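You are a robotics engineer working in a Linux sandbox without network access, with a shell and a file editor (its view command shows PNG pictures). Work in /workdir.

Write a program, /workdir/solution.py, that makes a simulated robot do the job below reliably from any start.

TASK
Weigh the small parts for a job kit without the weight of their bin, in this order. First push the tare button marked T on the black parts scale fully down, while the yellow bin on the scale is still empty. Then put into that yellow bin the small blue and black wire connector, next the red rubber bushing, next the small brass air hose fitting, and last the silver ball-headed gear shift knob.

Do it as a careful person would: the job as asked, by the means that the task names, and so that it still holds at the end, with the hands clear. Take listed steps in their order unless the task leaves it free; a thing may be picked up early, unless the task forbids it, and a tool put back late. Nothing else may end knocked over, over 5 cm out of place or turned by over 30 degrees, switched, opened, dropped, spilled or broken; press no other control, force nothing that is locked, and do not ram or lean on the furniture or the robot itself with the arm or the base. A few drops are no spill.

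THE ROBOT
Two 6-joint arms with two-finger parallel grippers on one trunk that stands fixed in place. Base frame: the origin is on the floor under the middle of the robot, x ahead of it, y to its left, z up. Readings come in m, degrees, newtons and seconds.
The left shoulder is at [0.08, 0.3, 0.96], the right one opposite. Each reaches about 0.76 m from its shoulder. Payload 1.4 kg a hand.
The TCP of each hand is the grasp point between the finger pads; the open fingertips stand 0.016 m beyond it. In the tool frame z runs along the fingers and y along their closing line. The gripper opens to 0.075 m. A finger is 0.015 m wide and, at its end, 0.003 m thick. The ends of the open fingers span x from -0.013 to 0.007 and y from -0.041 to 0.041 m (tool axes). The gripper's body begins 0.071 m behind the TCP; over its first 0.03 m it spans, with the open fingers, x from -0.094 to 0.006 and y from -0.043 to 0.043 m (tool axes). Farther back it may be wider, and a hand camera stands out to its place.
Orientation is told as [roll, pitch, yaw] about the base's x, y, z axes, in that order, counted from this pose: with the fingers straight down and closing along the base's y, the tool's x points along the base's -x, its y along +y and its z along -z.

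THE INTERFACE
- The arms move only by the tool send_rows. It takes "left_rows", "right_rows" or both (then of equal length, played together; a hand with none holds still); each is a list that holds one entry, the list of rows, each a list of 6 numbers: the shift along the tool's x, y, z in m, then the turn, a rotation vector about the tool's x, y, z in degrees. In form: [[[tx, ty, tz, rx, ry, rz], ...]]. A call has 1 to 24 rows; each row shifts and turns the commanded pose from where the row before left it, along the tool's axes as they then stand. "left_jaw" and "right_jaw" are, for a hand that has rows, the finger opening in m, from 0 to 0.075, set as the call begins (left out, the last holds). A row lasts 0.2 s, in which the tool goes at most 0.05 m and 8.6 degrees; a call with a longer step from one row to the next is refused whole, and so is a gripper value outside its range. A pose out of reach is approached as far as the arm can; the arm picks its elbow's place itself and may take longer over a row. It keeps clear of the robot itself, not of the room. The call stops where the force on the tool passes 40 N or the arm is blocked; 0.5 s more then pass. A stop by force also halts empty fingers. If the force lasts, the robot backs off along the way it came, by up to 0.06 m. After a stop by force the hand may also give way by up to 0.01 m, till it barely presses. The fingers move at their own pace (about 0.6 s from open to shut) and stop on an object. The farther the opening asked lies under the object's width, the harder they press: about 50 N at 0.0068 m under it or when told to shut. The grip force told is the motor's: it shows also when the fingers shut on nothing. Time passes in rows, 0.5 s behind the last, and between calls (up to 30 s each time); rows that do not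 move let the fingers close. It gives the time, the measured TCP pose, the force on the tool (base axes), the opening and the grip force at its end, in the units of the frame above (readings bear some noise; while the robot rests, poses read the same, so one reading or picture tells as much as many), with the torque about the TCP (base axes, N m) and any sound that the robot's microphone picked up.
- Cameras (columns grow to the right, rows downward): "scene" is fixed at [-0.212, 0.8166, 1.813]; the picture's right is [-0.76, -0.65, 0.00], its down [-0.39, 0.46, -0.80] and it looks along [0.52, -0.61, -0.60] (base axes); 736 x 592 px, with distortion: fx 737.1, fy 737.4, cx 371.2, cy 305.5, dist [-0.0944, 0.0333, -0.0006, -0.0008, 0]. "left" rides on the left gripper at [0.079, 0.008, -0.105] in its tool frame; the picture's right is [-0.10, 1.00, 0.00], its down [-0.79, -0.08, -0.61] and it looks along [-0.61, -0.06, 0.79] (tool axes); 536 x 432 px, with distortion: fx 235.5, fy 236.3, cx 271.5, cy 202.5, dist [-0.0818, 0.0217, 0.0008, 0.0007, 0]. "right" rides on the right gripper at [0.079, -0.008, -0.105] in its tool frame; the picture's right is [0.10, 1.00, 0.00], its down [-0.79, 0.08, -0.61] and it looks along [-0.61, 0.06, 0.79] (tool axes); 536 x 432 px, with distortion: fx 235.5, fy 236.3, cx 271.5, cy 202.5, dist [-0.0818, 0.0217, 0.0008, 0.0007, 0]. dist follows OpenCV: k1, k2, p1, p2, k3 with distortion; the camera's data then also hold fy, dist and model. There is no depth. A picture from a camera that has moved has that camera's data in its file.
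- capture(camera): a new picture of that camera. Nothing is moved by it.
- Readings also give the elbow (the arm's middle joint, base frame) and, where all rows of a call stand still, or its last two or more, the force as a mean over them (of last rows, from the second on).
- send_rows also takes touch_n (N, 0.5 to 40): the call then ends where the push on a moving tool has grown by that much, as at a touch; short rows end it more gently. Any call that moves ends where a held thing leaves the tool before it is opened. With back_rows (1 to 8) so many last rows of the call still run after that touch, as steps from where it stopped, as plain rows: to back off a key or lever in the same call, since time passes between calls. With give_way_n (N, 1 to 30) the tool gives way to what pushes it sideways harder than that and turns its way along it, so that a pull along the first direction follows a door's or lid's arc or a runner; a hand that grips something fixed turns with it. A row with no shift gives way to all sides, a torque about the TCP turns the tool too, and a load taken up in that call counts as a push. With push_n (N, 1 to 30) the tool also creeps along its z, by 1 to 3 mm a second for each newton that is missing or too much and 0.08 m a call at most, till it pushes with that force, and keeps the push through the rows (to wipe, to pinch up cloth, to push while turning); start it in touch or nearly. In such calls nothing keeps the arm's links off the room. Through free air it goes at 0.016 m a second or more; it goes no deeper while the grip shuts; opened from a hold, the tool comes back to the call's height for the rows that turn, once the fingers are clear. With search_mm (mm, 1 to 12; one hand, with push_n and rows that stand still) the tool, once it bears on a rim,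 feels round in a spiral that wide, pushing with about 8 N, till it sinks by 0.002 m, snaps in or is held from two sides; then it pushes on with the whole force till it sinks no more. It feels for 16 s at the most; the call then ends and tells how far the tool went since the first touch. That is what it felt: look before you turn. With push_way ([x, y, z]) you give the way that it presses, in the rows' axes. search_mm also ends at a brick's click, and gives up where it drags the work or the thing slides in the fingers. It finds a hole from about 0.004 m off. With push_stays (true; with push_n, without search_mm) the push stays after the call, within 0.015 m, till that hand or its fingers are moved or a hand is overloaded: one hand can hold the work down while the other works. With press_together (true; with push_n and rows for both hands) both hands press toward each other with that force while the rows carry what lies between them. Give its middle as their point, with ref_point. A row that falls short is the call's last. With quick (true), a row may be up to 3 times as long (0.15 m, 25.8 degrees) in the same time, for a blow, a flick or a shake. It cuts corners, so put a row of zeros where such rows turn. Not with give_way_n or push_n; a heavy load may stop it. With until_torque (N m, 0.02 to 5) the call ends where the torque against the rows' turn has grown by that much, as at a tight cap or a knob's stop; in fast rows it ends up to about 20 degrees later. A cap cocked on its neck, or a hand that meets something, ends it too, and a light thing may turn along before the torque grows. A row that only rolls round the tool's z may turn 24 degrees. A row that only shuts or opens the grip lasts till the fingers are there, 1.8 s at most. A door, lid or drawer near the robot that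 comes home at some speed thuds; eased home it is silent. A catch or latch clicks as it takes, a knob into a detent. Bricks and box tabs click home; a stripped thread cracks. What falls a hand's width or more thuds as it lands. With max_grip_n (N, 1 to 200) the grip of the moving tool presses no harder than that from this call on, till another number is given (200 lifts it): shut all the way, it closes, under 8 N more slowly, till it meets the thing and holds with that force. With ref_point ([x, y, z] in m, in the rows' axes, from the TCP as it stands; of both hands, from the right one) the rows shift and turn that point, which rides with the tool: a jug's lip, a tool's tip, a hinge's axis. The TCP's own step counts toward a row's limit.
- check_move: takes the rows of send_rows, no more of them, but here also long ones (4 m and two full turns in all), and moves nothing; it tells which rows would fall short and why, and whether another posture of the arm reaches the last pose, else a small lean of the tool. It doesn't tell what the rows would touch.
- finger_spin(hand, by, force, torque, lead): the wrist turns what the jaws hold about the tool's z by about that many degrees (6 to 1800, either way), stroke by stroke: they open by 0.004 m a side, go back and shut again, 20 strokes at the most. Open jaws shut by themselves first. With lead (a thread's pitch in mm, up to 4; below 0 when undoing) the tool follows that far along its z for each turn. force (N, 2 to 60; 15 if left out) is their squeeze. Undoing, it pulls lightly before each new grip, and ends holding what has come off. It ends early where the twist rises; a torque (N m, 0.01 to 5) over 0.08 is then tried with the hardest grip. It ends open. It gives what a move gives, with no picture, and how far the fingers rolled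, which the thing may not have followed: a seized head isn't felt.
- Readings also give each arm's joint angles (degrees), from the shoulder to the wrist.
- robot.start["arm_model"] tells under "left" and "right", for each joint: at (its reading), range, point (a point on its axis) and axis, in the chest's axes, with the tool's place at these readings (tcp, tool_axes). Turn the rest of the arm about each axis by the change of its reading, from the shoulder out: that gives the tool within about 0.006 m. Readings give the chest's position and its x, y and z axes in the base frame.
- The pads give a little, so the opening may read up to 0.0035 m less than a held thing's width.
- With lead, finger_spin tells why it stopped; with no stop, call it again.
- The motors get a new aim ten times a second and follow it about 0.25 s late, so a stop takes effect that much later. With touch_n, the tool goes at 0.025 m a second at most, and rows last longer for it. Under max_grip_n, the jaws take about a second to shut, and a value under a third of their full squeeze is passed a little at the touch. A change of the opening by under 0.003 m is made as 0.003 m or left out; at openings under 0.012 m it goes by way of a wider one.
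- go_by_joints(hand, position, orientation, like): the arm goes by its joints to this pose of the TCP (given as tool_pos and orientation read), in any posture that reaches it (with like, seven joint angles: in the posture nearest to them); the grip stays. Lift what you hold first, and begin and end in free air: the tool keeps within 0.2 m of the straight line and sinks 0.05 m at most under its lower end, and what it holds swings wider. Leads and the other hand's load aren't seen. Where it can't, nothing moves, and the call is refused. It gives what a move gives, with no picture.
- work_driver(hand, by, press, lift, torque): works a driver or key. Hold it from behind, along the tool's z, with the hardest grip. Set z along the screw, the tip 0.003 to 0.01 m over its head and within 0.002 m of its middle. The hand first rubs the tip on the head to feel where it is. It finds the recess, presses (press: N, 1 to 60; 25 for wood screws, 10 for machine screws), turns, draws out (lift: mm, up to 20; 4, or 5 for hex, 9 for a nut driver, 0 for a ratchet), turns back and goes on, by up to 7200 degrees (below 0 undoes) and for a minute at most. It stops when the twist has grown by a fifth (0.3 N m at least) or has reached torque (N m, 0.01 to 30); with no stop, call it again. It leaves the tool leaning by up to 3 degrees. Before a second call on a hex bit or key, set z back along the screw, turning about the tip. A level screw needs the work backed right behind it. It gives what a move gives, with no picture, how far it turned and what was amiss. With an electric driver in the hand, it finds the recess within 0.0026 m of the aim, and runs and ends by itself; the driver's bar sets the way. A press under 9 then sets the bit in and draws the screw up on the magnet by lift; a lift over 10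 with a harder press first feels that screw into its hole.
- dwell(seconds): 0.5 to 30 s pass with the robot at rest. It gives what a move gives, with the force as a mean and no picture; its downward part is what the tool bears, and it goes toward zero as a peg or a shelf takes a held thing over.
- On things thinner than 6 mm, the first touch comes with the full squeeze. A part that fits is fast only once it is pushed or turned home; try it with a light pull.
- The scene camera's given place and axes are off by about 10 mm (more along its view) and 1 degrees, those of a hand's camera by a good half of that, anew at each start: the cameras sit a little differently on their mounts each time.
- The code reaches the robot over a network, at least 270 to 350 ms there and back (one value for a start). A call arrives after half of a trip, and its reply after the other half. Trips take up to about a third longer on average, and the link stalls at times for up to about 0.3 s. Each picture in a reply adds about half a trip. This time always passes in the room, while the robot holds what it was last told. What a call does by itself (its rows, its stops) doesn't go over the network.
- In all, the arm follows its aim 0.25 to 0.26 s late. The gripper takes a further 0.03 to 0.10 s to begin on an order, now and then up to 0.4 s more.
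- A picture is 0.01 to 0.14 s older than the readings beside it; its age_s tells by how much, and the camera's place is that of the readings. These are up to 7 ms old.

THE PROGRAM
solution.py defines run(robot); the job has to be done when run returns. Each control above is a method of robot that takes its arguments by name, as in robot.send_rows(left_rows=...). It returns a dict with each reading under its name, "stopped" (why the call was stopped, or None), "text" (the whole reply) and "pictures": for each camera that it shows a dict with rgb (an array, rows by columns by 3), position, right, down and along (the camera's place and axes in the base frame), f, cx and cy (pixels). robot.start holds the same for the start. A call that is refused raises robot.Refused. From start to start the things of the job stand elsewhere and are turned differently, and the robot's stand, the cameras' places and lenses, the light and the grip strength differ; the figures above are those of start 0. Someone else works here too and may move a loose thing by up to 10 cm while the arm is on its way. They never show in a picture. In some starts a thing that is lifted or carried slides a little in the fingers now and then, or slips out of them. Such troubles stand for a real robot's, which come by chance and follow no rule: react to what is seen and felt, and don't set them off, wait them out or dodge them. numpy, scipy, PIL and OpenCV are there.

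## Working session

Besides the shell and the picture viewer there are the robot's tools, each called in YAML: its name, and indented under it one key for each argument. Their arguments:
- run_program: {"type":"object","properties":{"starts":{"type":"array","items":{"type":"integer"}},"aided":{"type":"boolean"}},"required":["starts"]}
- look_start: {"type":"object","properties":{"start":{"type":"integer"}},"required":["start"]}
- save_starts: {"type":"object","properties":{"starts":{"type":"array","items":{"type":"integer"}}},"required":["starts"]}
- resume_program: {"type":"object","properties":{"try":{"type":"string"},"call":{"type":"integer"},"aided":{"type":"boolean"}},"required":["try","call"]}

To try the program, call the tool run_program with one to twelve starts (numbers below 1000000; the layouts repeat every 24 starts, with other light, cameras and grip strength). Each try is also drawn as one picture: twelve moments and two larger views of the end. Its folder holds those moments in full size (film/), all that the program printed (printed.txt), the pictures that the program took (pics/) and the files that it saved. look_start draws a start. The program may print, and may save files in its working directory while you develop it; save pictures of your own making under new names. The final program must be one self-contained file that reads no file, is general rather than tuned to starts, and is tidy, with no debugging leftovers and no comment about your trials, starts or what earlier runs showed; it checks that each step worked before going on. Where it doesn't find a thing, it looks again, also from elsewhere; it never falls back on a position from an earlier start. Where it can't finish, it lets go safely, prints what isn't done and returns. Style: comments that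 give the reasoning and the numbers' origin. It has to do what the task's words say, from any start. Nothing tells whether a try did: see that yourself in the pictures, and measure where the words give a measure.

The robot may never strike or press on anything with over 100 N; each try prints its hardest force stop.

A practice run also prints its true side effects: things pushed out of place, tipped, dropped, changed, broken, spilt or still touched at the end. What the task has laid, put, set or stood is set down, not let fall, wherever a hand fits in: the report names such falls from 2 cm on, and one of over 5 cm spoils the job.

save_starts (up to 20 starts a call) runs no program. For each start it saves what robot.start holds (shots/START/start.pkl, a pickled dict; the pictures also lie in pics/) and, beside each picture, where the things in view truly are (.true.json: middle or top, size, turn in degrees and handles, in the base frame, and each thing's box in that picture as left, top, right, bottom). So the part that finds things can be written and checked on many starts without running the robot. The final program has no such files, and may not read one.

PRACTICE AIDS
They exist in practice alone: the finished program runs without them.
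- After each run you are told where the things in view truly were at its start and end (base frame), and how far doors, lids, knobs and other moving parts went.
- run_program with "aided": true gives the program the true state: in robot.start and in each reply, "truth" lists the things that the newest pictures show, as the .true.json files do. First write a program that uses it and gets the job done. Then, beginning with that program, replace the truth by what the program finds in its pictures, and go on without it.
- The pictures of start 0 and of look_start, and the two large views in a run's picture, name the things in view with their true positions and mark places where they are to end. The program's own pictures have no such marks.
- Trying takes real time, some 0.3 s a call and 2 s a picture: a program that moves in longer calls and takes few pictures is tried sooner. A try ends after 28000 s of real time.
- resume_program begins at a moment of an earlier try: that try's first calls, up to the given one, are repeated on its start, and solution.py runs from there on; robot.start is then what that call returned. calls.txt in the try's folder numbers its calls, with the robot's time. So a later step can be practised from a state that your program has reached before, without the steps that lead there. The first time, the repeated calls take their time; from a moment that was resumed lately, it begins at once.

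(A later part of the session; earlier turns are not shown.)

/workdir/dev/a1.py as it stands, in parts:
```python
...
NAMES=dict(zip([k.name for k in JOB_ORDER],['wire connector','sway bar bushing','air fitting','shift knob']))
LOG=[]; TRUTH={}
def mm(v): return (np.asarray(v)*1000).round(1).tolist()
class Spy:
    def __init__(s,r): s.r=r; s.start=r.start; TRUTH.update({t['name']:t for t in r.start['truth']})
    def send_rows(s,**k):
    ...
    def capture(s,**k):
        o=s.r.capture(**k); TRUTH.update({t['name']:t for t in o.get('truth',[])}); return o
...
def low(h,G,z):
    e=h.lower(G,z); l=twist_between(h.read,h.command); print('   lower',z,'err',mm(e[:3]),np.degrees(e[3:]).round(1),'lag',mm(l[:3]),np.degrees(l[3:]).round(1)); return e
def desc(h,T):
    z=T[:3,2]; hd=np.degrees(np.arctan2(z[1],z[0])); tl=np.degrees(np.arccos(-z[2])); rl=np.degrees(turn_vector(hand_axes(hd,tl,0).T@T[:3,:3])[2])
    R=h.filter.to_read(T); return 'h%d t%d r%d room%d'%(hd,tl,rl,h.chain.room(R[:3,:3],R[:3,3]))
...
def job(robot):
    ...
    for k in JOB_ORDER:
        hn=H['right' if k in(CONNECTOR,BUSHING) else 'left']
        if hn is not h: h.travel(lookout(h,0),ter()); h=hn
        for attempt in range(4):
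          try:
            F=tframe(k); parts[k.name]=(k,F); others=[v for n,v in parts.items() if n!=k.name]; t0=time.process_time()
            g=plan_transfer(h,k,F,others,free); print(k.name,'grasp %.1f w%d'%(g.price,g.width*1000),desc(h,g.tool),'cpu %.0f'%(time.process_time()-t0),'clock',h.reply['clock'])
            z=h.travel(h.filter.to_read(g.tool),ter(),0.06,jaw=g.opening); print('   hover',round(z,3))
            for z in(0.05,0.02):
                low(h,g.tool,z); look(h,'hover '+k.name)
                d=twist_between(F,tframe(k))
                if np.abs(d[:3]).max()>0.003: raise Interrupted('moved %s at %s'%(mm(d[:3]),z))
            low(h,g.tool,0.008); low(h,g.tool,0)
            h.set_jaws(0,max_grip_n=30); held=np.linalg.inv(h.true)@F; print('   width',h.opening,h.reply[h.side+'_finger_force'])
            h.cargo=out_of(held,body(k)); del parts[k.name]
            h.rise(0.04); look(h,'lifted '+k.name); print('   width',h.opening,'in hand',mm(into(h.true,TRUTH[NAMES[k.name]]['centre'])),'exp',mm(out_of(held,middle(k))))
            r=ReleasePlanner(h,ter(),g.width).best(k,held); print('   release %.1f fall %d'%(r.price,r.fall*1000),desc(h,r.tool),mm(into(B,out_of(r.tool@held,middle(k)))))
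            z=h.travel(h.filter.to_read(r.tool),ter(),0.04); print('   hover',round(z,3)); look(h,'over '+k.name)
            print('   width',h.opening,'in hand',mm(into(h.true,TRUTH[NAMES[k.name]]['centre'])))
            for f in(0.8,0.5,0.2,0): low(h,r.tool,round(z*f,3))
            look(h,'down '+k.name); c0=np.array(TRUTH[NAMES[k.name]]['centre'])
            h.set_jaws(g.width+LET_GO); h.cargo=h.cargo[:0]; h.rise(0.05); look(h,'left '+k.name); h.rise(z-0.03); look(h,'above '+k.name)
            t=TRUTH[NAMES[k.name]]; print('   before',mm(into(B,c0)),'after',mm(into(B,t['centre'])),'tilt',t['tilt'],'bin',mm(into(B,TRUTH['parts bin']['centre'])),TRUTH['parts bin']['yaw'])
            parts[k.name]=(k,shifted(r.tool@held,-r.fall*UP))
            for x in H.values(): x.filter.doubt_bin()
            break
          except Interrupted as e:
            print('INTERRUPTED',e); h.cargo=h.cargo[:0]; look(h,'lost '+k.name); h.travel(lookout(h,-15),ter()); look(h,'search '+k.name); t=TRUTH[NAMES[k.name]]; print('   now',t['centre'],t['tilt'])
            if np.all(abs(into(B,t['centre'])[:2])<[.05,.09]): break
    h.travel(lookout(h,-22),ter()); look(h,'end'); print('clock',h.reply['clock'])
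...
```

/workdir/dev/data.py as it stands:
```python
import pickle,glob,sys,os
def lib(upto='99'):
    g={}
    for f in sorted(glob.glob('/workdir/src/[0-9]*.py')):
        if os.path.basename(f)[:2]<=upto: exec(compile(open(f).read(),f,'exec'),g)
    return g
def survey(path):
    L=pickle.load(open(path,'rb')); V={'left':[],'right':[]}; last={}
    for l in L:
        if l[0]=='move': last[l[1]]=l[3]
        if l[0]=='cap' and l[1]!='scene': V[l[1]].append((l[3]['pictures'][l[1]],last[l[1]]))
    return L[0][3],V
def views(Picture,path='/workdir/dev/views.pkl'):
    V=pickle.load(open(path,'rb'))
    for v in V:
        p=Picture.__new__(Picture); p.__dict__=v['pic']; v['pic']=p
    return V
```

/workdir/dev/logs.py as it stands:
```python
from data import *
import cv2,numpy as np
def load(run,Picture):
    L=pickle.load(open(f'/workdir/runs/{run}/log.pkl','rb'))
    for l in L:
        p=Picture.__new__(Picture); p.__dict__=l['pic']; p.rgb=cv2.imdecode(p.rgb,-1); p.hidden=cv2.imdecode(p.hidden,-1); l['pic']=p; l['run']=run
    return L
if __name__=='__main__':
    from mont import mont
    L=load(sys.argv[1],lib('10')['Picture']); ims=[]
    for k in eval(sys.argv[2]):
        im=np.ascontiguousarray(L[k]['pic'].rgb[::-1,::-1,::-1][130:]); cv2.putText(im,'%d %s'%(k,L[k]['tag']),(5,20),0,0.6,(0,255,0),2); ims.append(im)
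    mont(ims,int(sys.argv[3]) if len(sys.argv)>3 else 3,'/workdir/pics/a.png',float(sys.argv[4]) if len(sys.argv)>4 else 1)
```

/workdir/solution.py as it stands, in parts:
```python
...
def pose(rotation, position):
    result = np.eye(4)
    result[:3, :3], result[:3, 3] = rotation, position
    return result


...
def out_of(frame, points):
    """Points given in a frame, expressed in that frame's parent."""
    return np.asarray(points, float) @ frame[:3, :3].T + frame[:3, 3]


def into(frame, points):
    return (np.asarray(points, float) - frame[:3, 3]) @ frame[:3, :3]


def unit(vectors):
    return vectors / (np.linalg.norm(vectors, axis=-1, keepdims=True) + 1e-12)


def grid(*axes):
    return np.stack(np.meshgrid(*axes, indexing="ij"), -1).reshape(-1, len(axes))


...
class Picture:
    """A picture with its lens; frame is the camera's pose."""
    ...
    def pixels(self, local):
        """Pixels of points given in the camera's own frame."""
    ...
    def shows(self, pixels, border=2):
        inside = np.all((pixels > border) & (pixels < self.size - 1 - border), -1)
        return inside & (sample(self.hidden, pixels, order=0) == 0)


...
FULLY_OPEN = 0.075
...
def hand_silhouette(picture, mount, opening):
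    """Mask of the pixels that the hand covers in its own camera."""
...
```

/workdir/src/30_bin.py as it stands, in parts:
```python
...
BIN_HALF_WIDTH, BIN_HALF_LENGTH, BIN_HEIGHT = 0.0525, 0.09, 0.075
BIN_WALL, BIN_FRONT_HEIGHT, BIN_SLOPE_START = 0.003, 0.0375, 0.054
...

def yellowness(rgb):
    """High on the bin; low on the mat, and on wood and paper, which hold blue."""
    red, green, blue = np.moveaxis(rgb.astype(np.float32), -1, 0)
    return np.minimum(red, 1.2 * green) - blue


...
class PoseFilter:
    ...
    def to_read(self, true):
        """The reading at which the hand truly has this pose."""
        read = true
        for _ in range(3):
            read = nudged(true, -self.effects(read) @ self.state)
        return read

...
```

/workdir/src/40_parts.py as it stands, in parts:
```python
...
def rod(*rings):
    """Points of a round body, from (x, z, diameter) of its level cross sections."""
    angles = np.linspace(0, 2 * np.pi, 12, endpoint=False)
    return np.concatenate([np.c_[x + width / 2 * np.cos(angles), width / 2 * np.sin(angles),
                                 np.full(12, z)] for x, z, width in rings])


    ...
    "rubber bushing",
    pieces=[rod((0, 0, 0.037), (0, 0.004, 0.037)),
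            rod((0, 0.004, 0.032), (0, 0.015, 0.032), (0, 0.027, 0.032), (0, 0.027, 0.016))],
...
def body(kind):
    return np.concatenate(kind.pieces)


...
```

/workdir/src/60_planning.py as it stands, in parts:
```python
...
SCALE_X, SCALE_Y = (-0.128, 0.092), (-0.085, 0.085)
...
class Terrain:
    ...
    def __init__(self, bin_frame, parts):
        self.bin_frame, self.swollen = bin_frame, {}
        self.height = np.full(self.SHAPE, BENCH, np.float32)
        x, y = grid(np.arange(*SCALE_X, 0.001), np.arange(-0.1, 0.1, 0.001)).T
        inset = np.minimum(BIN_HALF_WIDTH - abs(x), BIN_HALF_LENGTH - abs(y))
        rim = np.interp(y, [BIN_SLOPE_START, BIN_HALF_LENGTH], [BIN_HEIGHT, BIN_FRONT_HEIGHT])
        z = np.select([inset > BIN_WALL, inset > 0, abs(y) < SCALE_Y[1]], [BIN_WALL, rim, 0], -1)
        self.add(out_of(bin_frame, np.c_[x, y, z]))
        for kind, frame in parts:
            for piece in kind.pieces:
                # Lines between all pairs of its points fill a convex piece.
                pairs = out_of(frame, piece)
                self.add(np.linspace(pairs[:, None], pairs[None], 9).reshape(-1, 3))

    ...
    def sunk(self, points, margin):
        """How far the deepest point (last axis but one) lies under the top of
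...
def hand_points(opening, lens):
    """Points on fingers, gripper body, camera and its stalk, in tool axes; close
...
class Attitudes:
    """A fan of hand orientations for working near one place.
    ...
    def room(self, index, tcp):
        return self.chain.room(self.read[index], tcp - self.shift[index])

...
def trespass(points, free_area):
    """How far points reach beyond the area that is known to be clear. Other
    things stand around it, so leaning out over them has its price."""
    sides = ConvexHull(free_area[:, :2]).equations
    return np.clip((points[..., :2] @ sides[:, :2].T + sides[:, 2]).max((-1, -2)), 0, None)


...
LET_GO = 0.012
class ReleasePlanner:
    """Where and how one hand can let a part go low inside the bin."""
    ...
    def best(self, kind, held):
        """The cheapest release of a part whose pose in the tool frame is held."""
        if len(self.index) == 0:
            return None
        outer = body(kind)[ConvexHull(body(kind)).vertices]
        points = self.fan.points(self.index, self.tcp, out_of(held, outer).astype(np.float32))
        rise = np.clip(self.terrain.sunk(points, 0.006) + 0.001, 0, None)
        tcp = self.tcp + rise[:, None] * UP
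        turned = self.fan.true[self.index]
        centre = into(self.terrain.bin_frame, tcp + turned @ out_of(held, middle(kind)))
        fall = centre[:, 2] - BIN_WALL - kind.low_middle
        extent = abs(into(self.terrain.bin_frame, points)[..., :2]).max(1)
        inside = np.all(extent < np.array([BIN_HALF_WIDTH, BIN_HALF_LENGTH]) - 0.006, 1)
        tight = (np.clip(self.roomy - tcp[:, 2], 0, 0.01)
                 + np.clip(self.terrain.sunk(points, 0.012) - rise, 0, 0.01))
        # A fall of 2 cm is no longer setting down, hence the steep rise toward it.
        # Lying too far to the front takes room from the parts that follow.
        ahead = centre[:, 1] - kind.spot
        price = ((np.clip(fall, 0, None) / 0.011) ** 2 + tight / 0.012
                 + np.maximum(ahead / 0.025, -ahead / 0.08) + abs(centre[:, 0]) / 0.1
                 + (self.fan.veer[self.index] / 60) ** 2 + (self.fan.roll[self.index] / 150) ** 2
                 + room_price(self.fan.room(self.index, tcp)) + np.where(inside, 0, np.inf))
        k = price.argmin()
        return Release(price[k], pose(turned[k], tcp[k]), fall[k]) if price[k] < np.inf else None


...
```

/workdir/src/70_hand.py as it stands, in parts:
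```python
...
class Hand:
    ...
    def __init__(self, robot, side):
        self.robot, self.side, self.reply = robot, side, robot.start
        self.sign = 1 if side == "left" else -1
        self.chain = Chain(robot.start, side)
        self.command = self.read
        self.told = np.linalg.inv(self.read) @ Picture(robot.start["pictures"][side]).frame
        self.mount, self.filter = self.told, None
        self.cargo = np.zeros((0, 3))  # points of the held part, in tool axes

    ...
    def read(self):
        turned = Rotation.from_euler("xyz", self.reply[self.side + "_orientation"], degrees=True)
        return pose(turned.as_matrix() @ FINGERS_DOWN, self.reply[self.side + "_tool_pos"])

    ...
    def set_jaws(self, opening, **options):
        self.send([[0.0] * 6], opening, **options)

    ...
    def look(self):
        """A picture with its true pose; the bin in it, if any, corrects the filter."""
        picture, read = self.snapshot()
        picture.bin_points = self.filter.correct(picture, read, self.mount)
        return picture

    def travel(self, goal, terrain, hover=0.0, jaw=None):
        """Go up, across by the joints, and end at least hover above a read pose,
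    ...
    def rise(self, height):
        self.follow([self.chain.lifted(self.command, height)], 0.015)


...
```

View /workdir/pics/a.png

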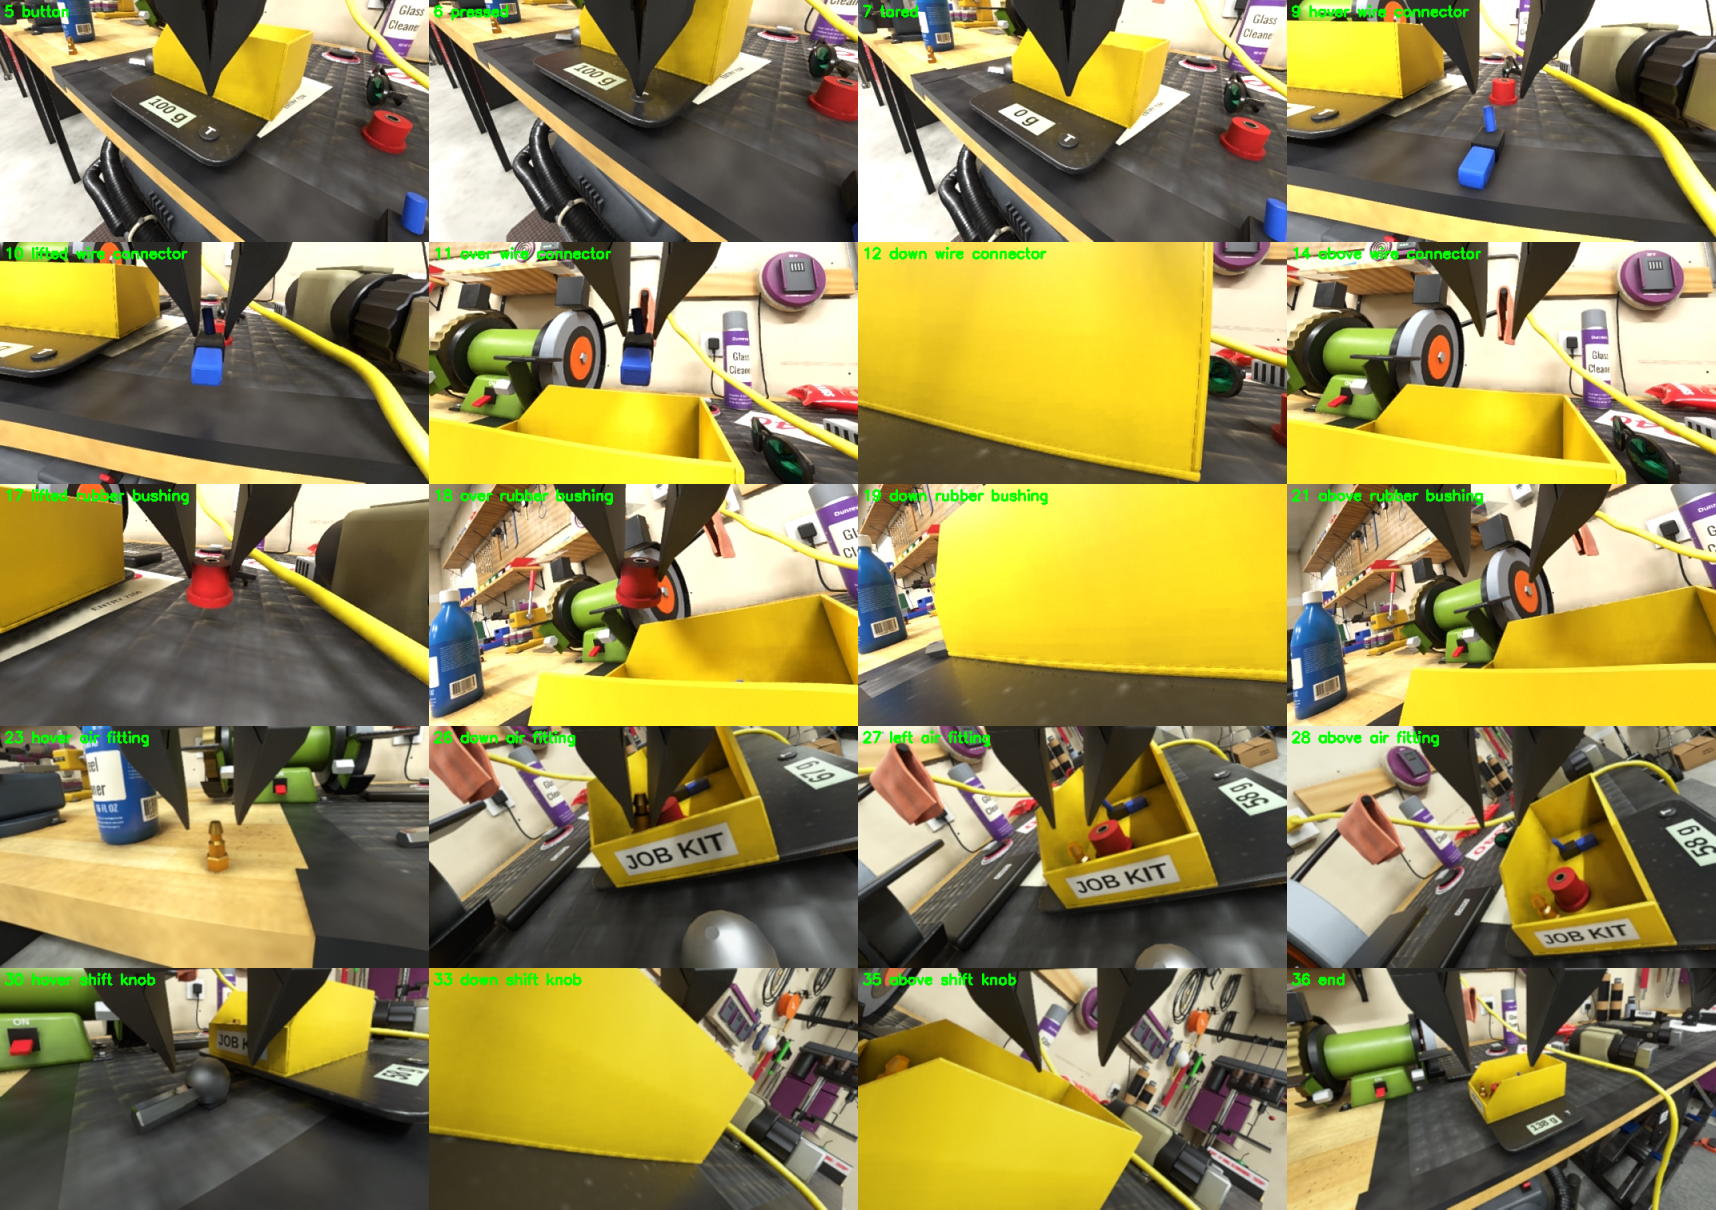

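```bash
cd /workdir
grep -h "width" runs/007_start3/printed.txt | head -3; cd dev; python logs.py 007_start3 "[9,10,11,16,17,18,25,28,36]" 3 0.8
```

```text
   width 0.0067 51.1
   width 0.0067 in hand [3.3, -18.0, 19.4] exp [7.3, -16.6, 19.2]
   width 0.0067 in hand [3.2, -16.1, 19.8]
```

View /workdir/pics/a.png

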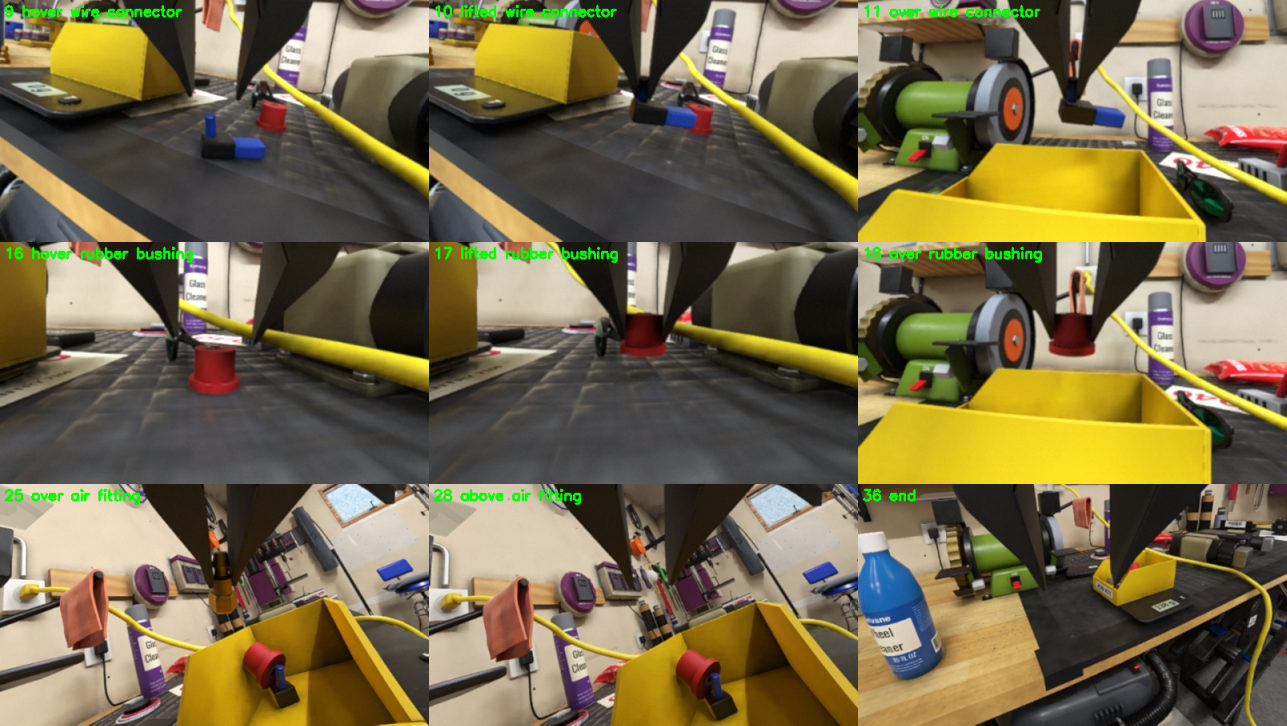

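```bash
cd /workdir && python - <<'EOF'
p='src/60_planning.py'; s=open(p).read()
s=s.replace('''        outer = body(kind)[ConvexHull(body(kind)).vertices]
        points = self.fan.points(self.index, self.tcp, out_of(held, outer).astype(np.float32))
''','''        points = self.fan.points(self.index, self.tcp, out_of(held, body(kind)).astype(np.float32))
''')
s+='''

def plan_view(hand, targets, terrain, free_area):
    """The pose from which the hand's camera sees most of the target points."""
    centre = targets.mean(0)
    fan = Attitudes(hand.filter, centre, np.arange(-30, 31, 15), np.arange(20, 61, 10),
                    np.arange(-100, 101, 25))
    places = centre + grid(np.arange(-0.24, 0.03, 0.03), np.arange(-0.18, 0.19, 0.03),
                           [0.12, 0.15, 0.18, 0.21])
    shape = hand_points(FULLY_OPEN, hand.lens)[::4]
    best, least = None, np.inf
    for k, axes in enumerate(fan.true):
        tcp = places[fan.room(k, places) > 10]
        points = fan.points(k, tcp, shape)
        tcp = tcp[(terrain.sunk(points, 0.02) < -0.025) & (trespass(points, free_area) < 0.02)]
        eyes = (tcp + axes @ hand.lens)[:, None]
        seen = hand.blank.shows(hand.blank.pixels((targets - eyes) @ axes @ hand.mount[:3, :3]), 15)
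        seen &= ~behind_bin(terrain.bin_frame, eyes, targets)
        # Among equals, the steeper and the less twisted view is taken.
        price = (unit(centre - eyes[:, 0])[:, 2] / 4 - seen.mean(1)
                 + (fan.roll[k] / 400) ** 2 + (fan.veer[k] / 200) ** 2)
        if len(price) and price.min() < least:
            best, least = pose(axes, tcp[price.argmin()]), price.min()
    return best
'''
s=s.replace("rim = np.interp(y, [BIN_SLOPE_START, BIN_HALF_LENGTH], [BIN_HEIGHT, BIN_FRONT_HEIGHT])\n        z = np.select([inset > BIN_WALL, inset > 0, abs(y) < SCALE_Y[1]], [BIN_WALL, rim, 0], -1)","z = np.select([inset > BIN_WALL, inset > 0, abs(y) < SCALE_Y[1]],\n                      [BIN_WALL, rim_height(y), 0], -1)")
open(p,'w').write(s)
p='src/30_bin.py'; s=open(p).read()
s=s.replace('''def yellowness(rgb):''','''def rim_height(y):
    return np.interp(y, [BIN_SLOPE_START, BIN_HALF_LENGTH], [BIN_HEIGHT, BIN_FRONT_HEIGHT])


def behind_bin(bin_frame, eyes, points):
    """Whether a wall of the bin stands between the eyes and the points."""
    eyes, points = into(bin_frame, eyes), into(bin_frame, points)
    blocked = False
    half = [BIN_HALF_WIDTH, BIN_HALF_LENGTH]
    for axis, sign in product((0, 1), (-1, 1)):
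        share = (sign * half[axis] - eyes[..., axis]) / ((points - eyes)[..., axis] + 1e-9)
        meet = eyes + share[..., None] * (points - eyes)
        blocked = blocked | ((share > 0) & (share < 1) & (abs(meet[..., 1 - axis]) < half[1 - axis])
                             & (meet[..., 2] < rim_height(meet[..., 1])))
    return blocked


def yellowness(rgb):''')
open(p,'w').write(s)
p='src/40_parts.py'; s=open(p).read()
s=s.replace("rod((0, 0, 0.037), (0, 0.004, 0.037)),","rod((0, 0, 0.016), (0, 0, 0.037), (0, 0.004, 0.037)),")
open(p,'w').write(s)
p='src/70_hand.py'; s=open(p).read()
s=s.replace('''        self.told = np.linalg.inv(self.read) @ Picture(robot.start["pictures"][side]).frame
        self.mount, self.filter = self.told, None
''','''        # The first picture stands for the camera when a view is planned.
        self.blank = Picture(robot.start["pictures"][side])
        self.told = np.linalg.inv(self.read) @ self.blank.frame
        self.blank.hidden = hand_silhouette(self.blank, self.told, FULLY_OPEN)
        self.mount, self.filter = self.told, None
''')
open(p,'w').write(s)
p='dev/a1.py'; s=open(p).read()
s=s.replace("LOG=[]; TRUTH={}","LOG=[]; TRUTH={}\n_out=open('out.txt','w')\ndef print(*a): _out.write(' '.join(map(str,a))+'\\n'); _out.flush()")
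s=s.replace("r=ReleasePlanner(h,ter(),g.width).best(k,held)","w=max(g.width,h.opening); r=ReleasePlanner(h,ter(),w).best(k,held)").replace("h.set_jaws(g.width+LET_GO)","h.set_jaws(w+LET_GO)")
s=s.replace("""h.rise(0.05); look(h,'left '+k.name); h.rise(z-0.03); look(h,'above '+k.name)""","""h.rise(0.05)
            t0=time.process_time(); V=plan_view(h,out_of(B,grid(np.linspace(-.04,.04,5),np.linspace(-.075,.075,7),[0.012])),ter(),free); print('   view',desc(h,V),mm(into(B,(V@h.mount)[:3,3])),'cpu %.0f'%(time.process_time()-t0))
            h.travel(h.filter.to_read(V),ter(),jaw=FULLY_OPEN); look(h,'inspect '+k.name)""")
s=s.replace("look(h,'down '+k.name); c0","robot.capture(camera='scene'); c0")
s=s.replace("for z in(0.05,0.02):\n                low(h,g.tool,z); look(h,'hover '+k.name)","for z in(0.06,0.025):\n                low(h,g.tool,z); look(h,'hover '+k.name)")
open(p,'w').write(s)
EOF
cat src/[0-9]*.py dev/a1.py > solution.py && cd /tmp && python -c "
import sys; sys.path.insert(0,'/workdir'); import solution"
```

```text
(no output)
```

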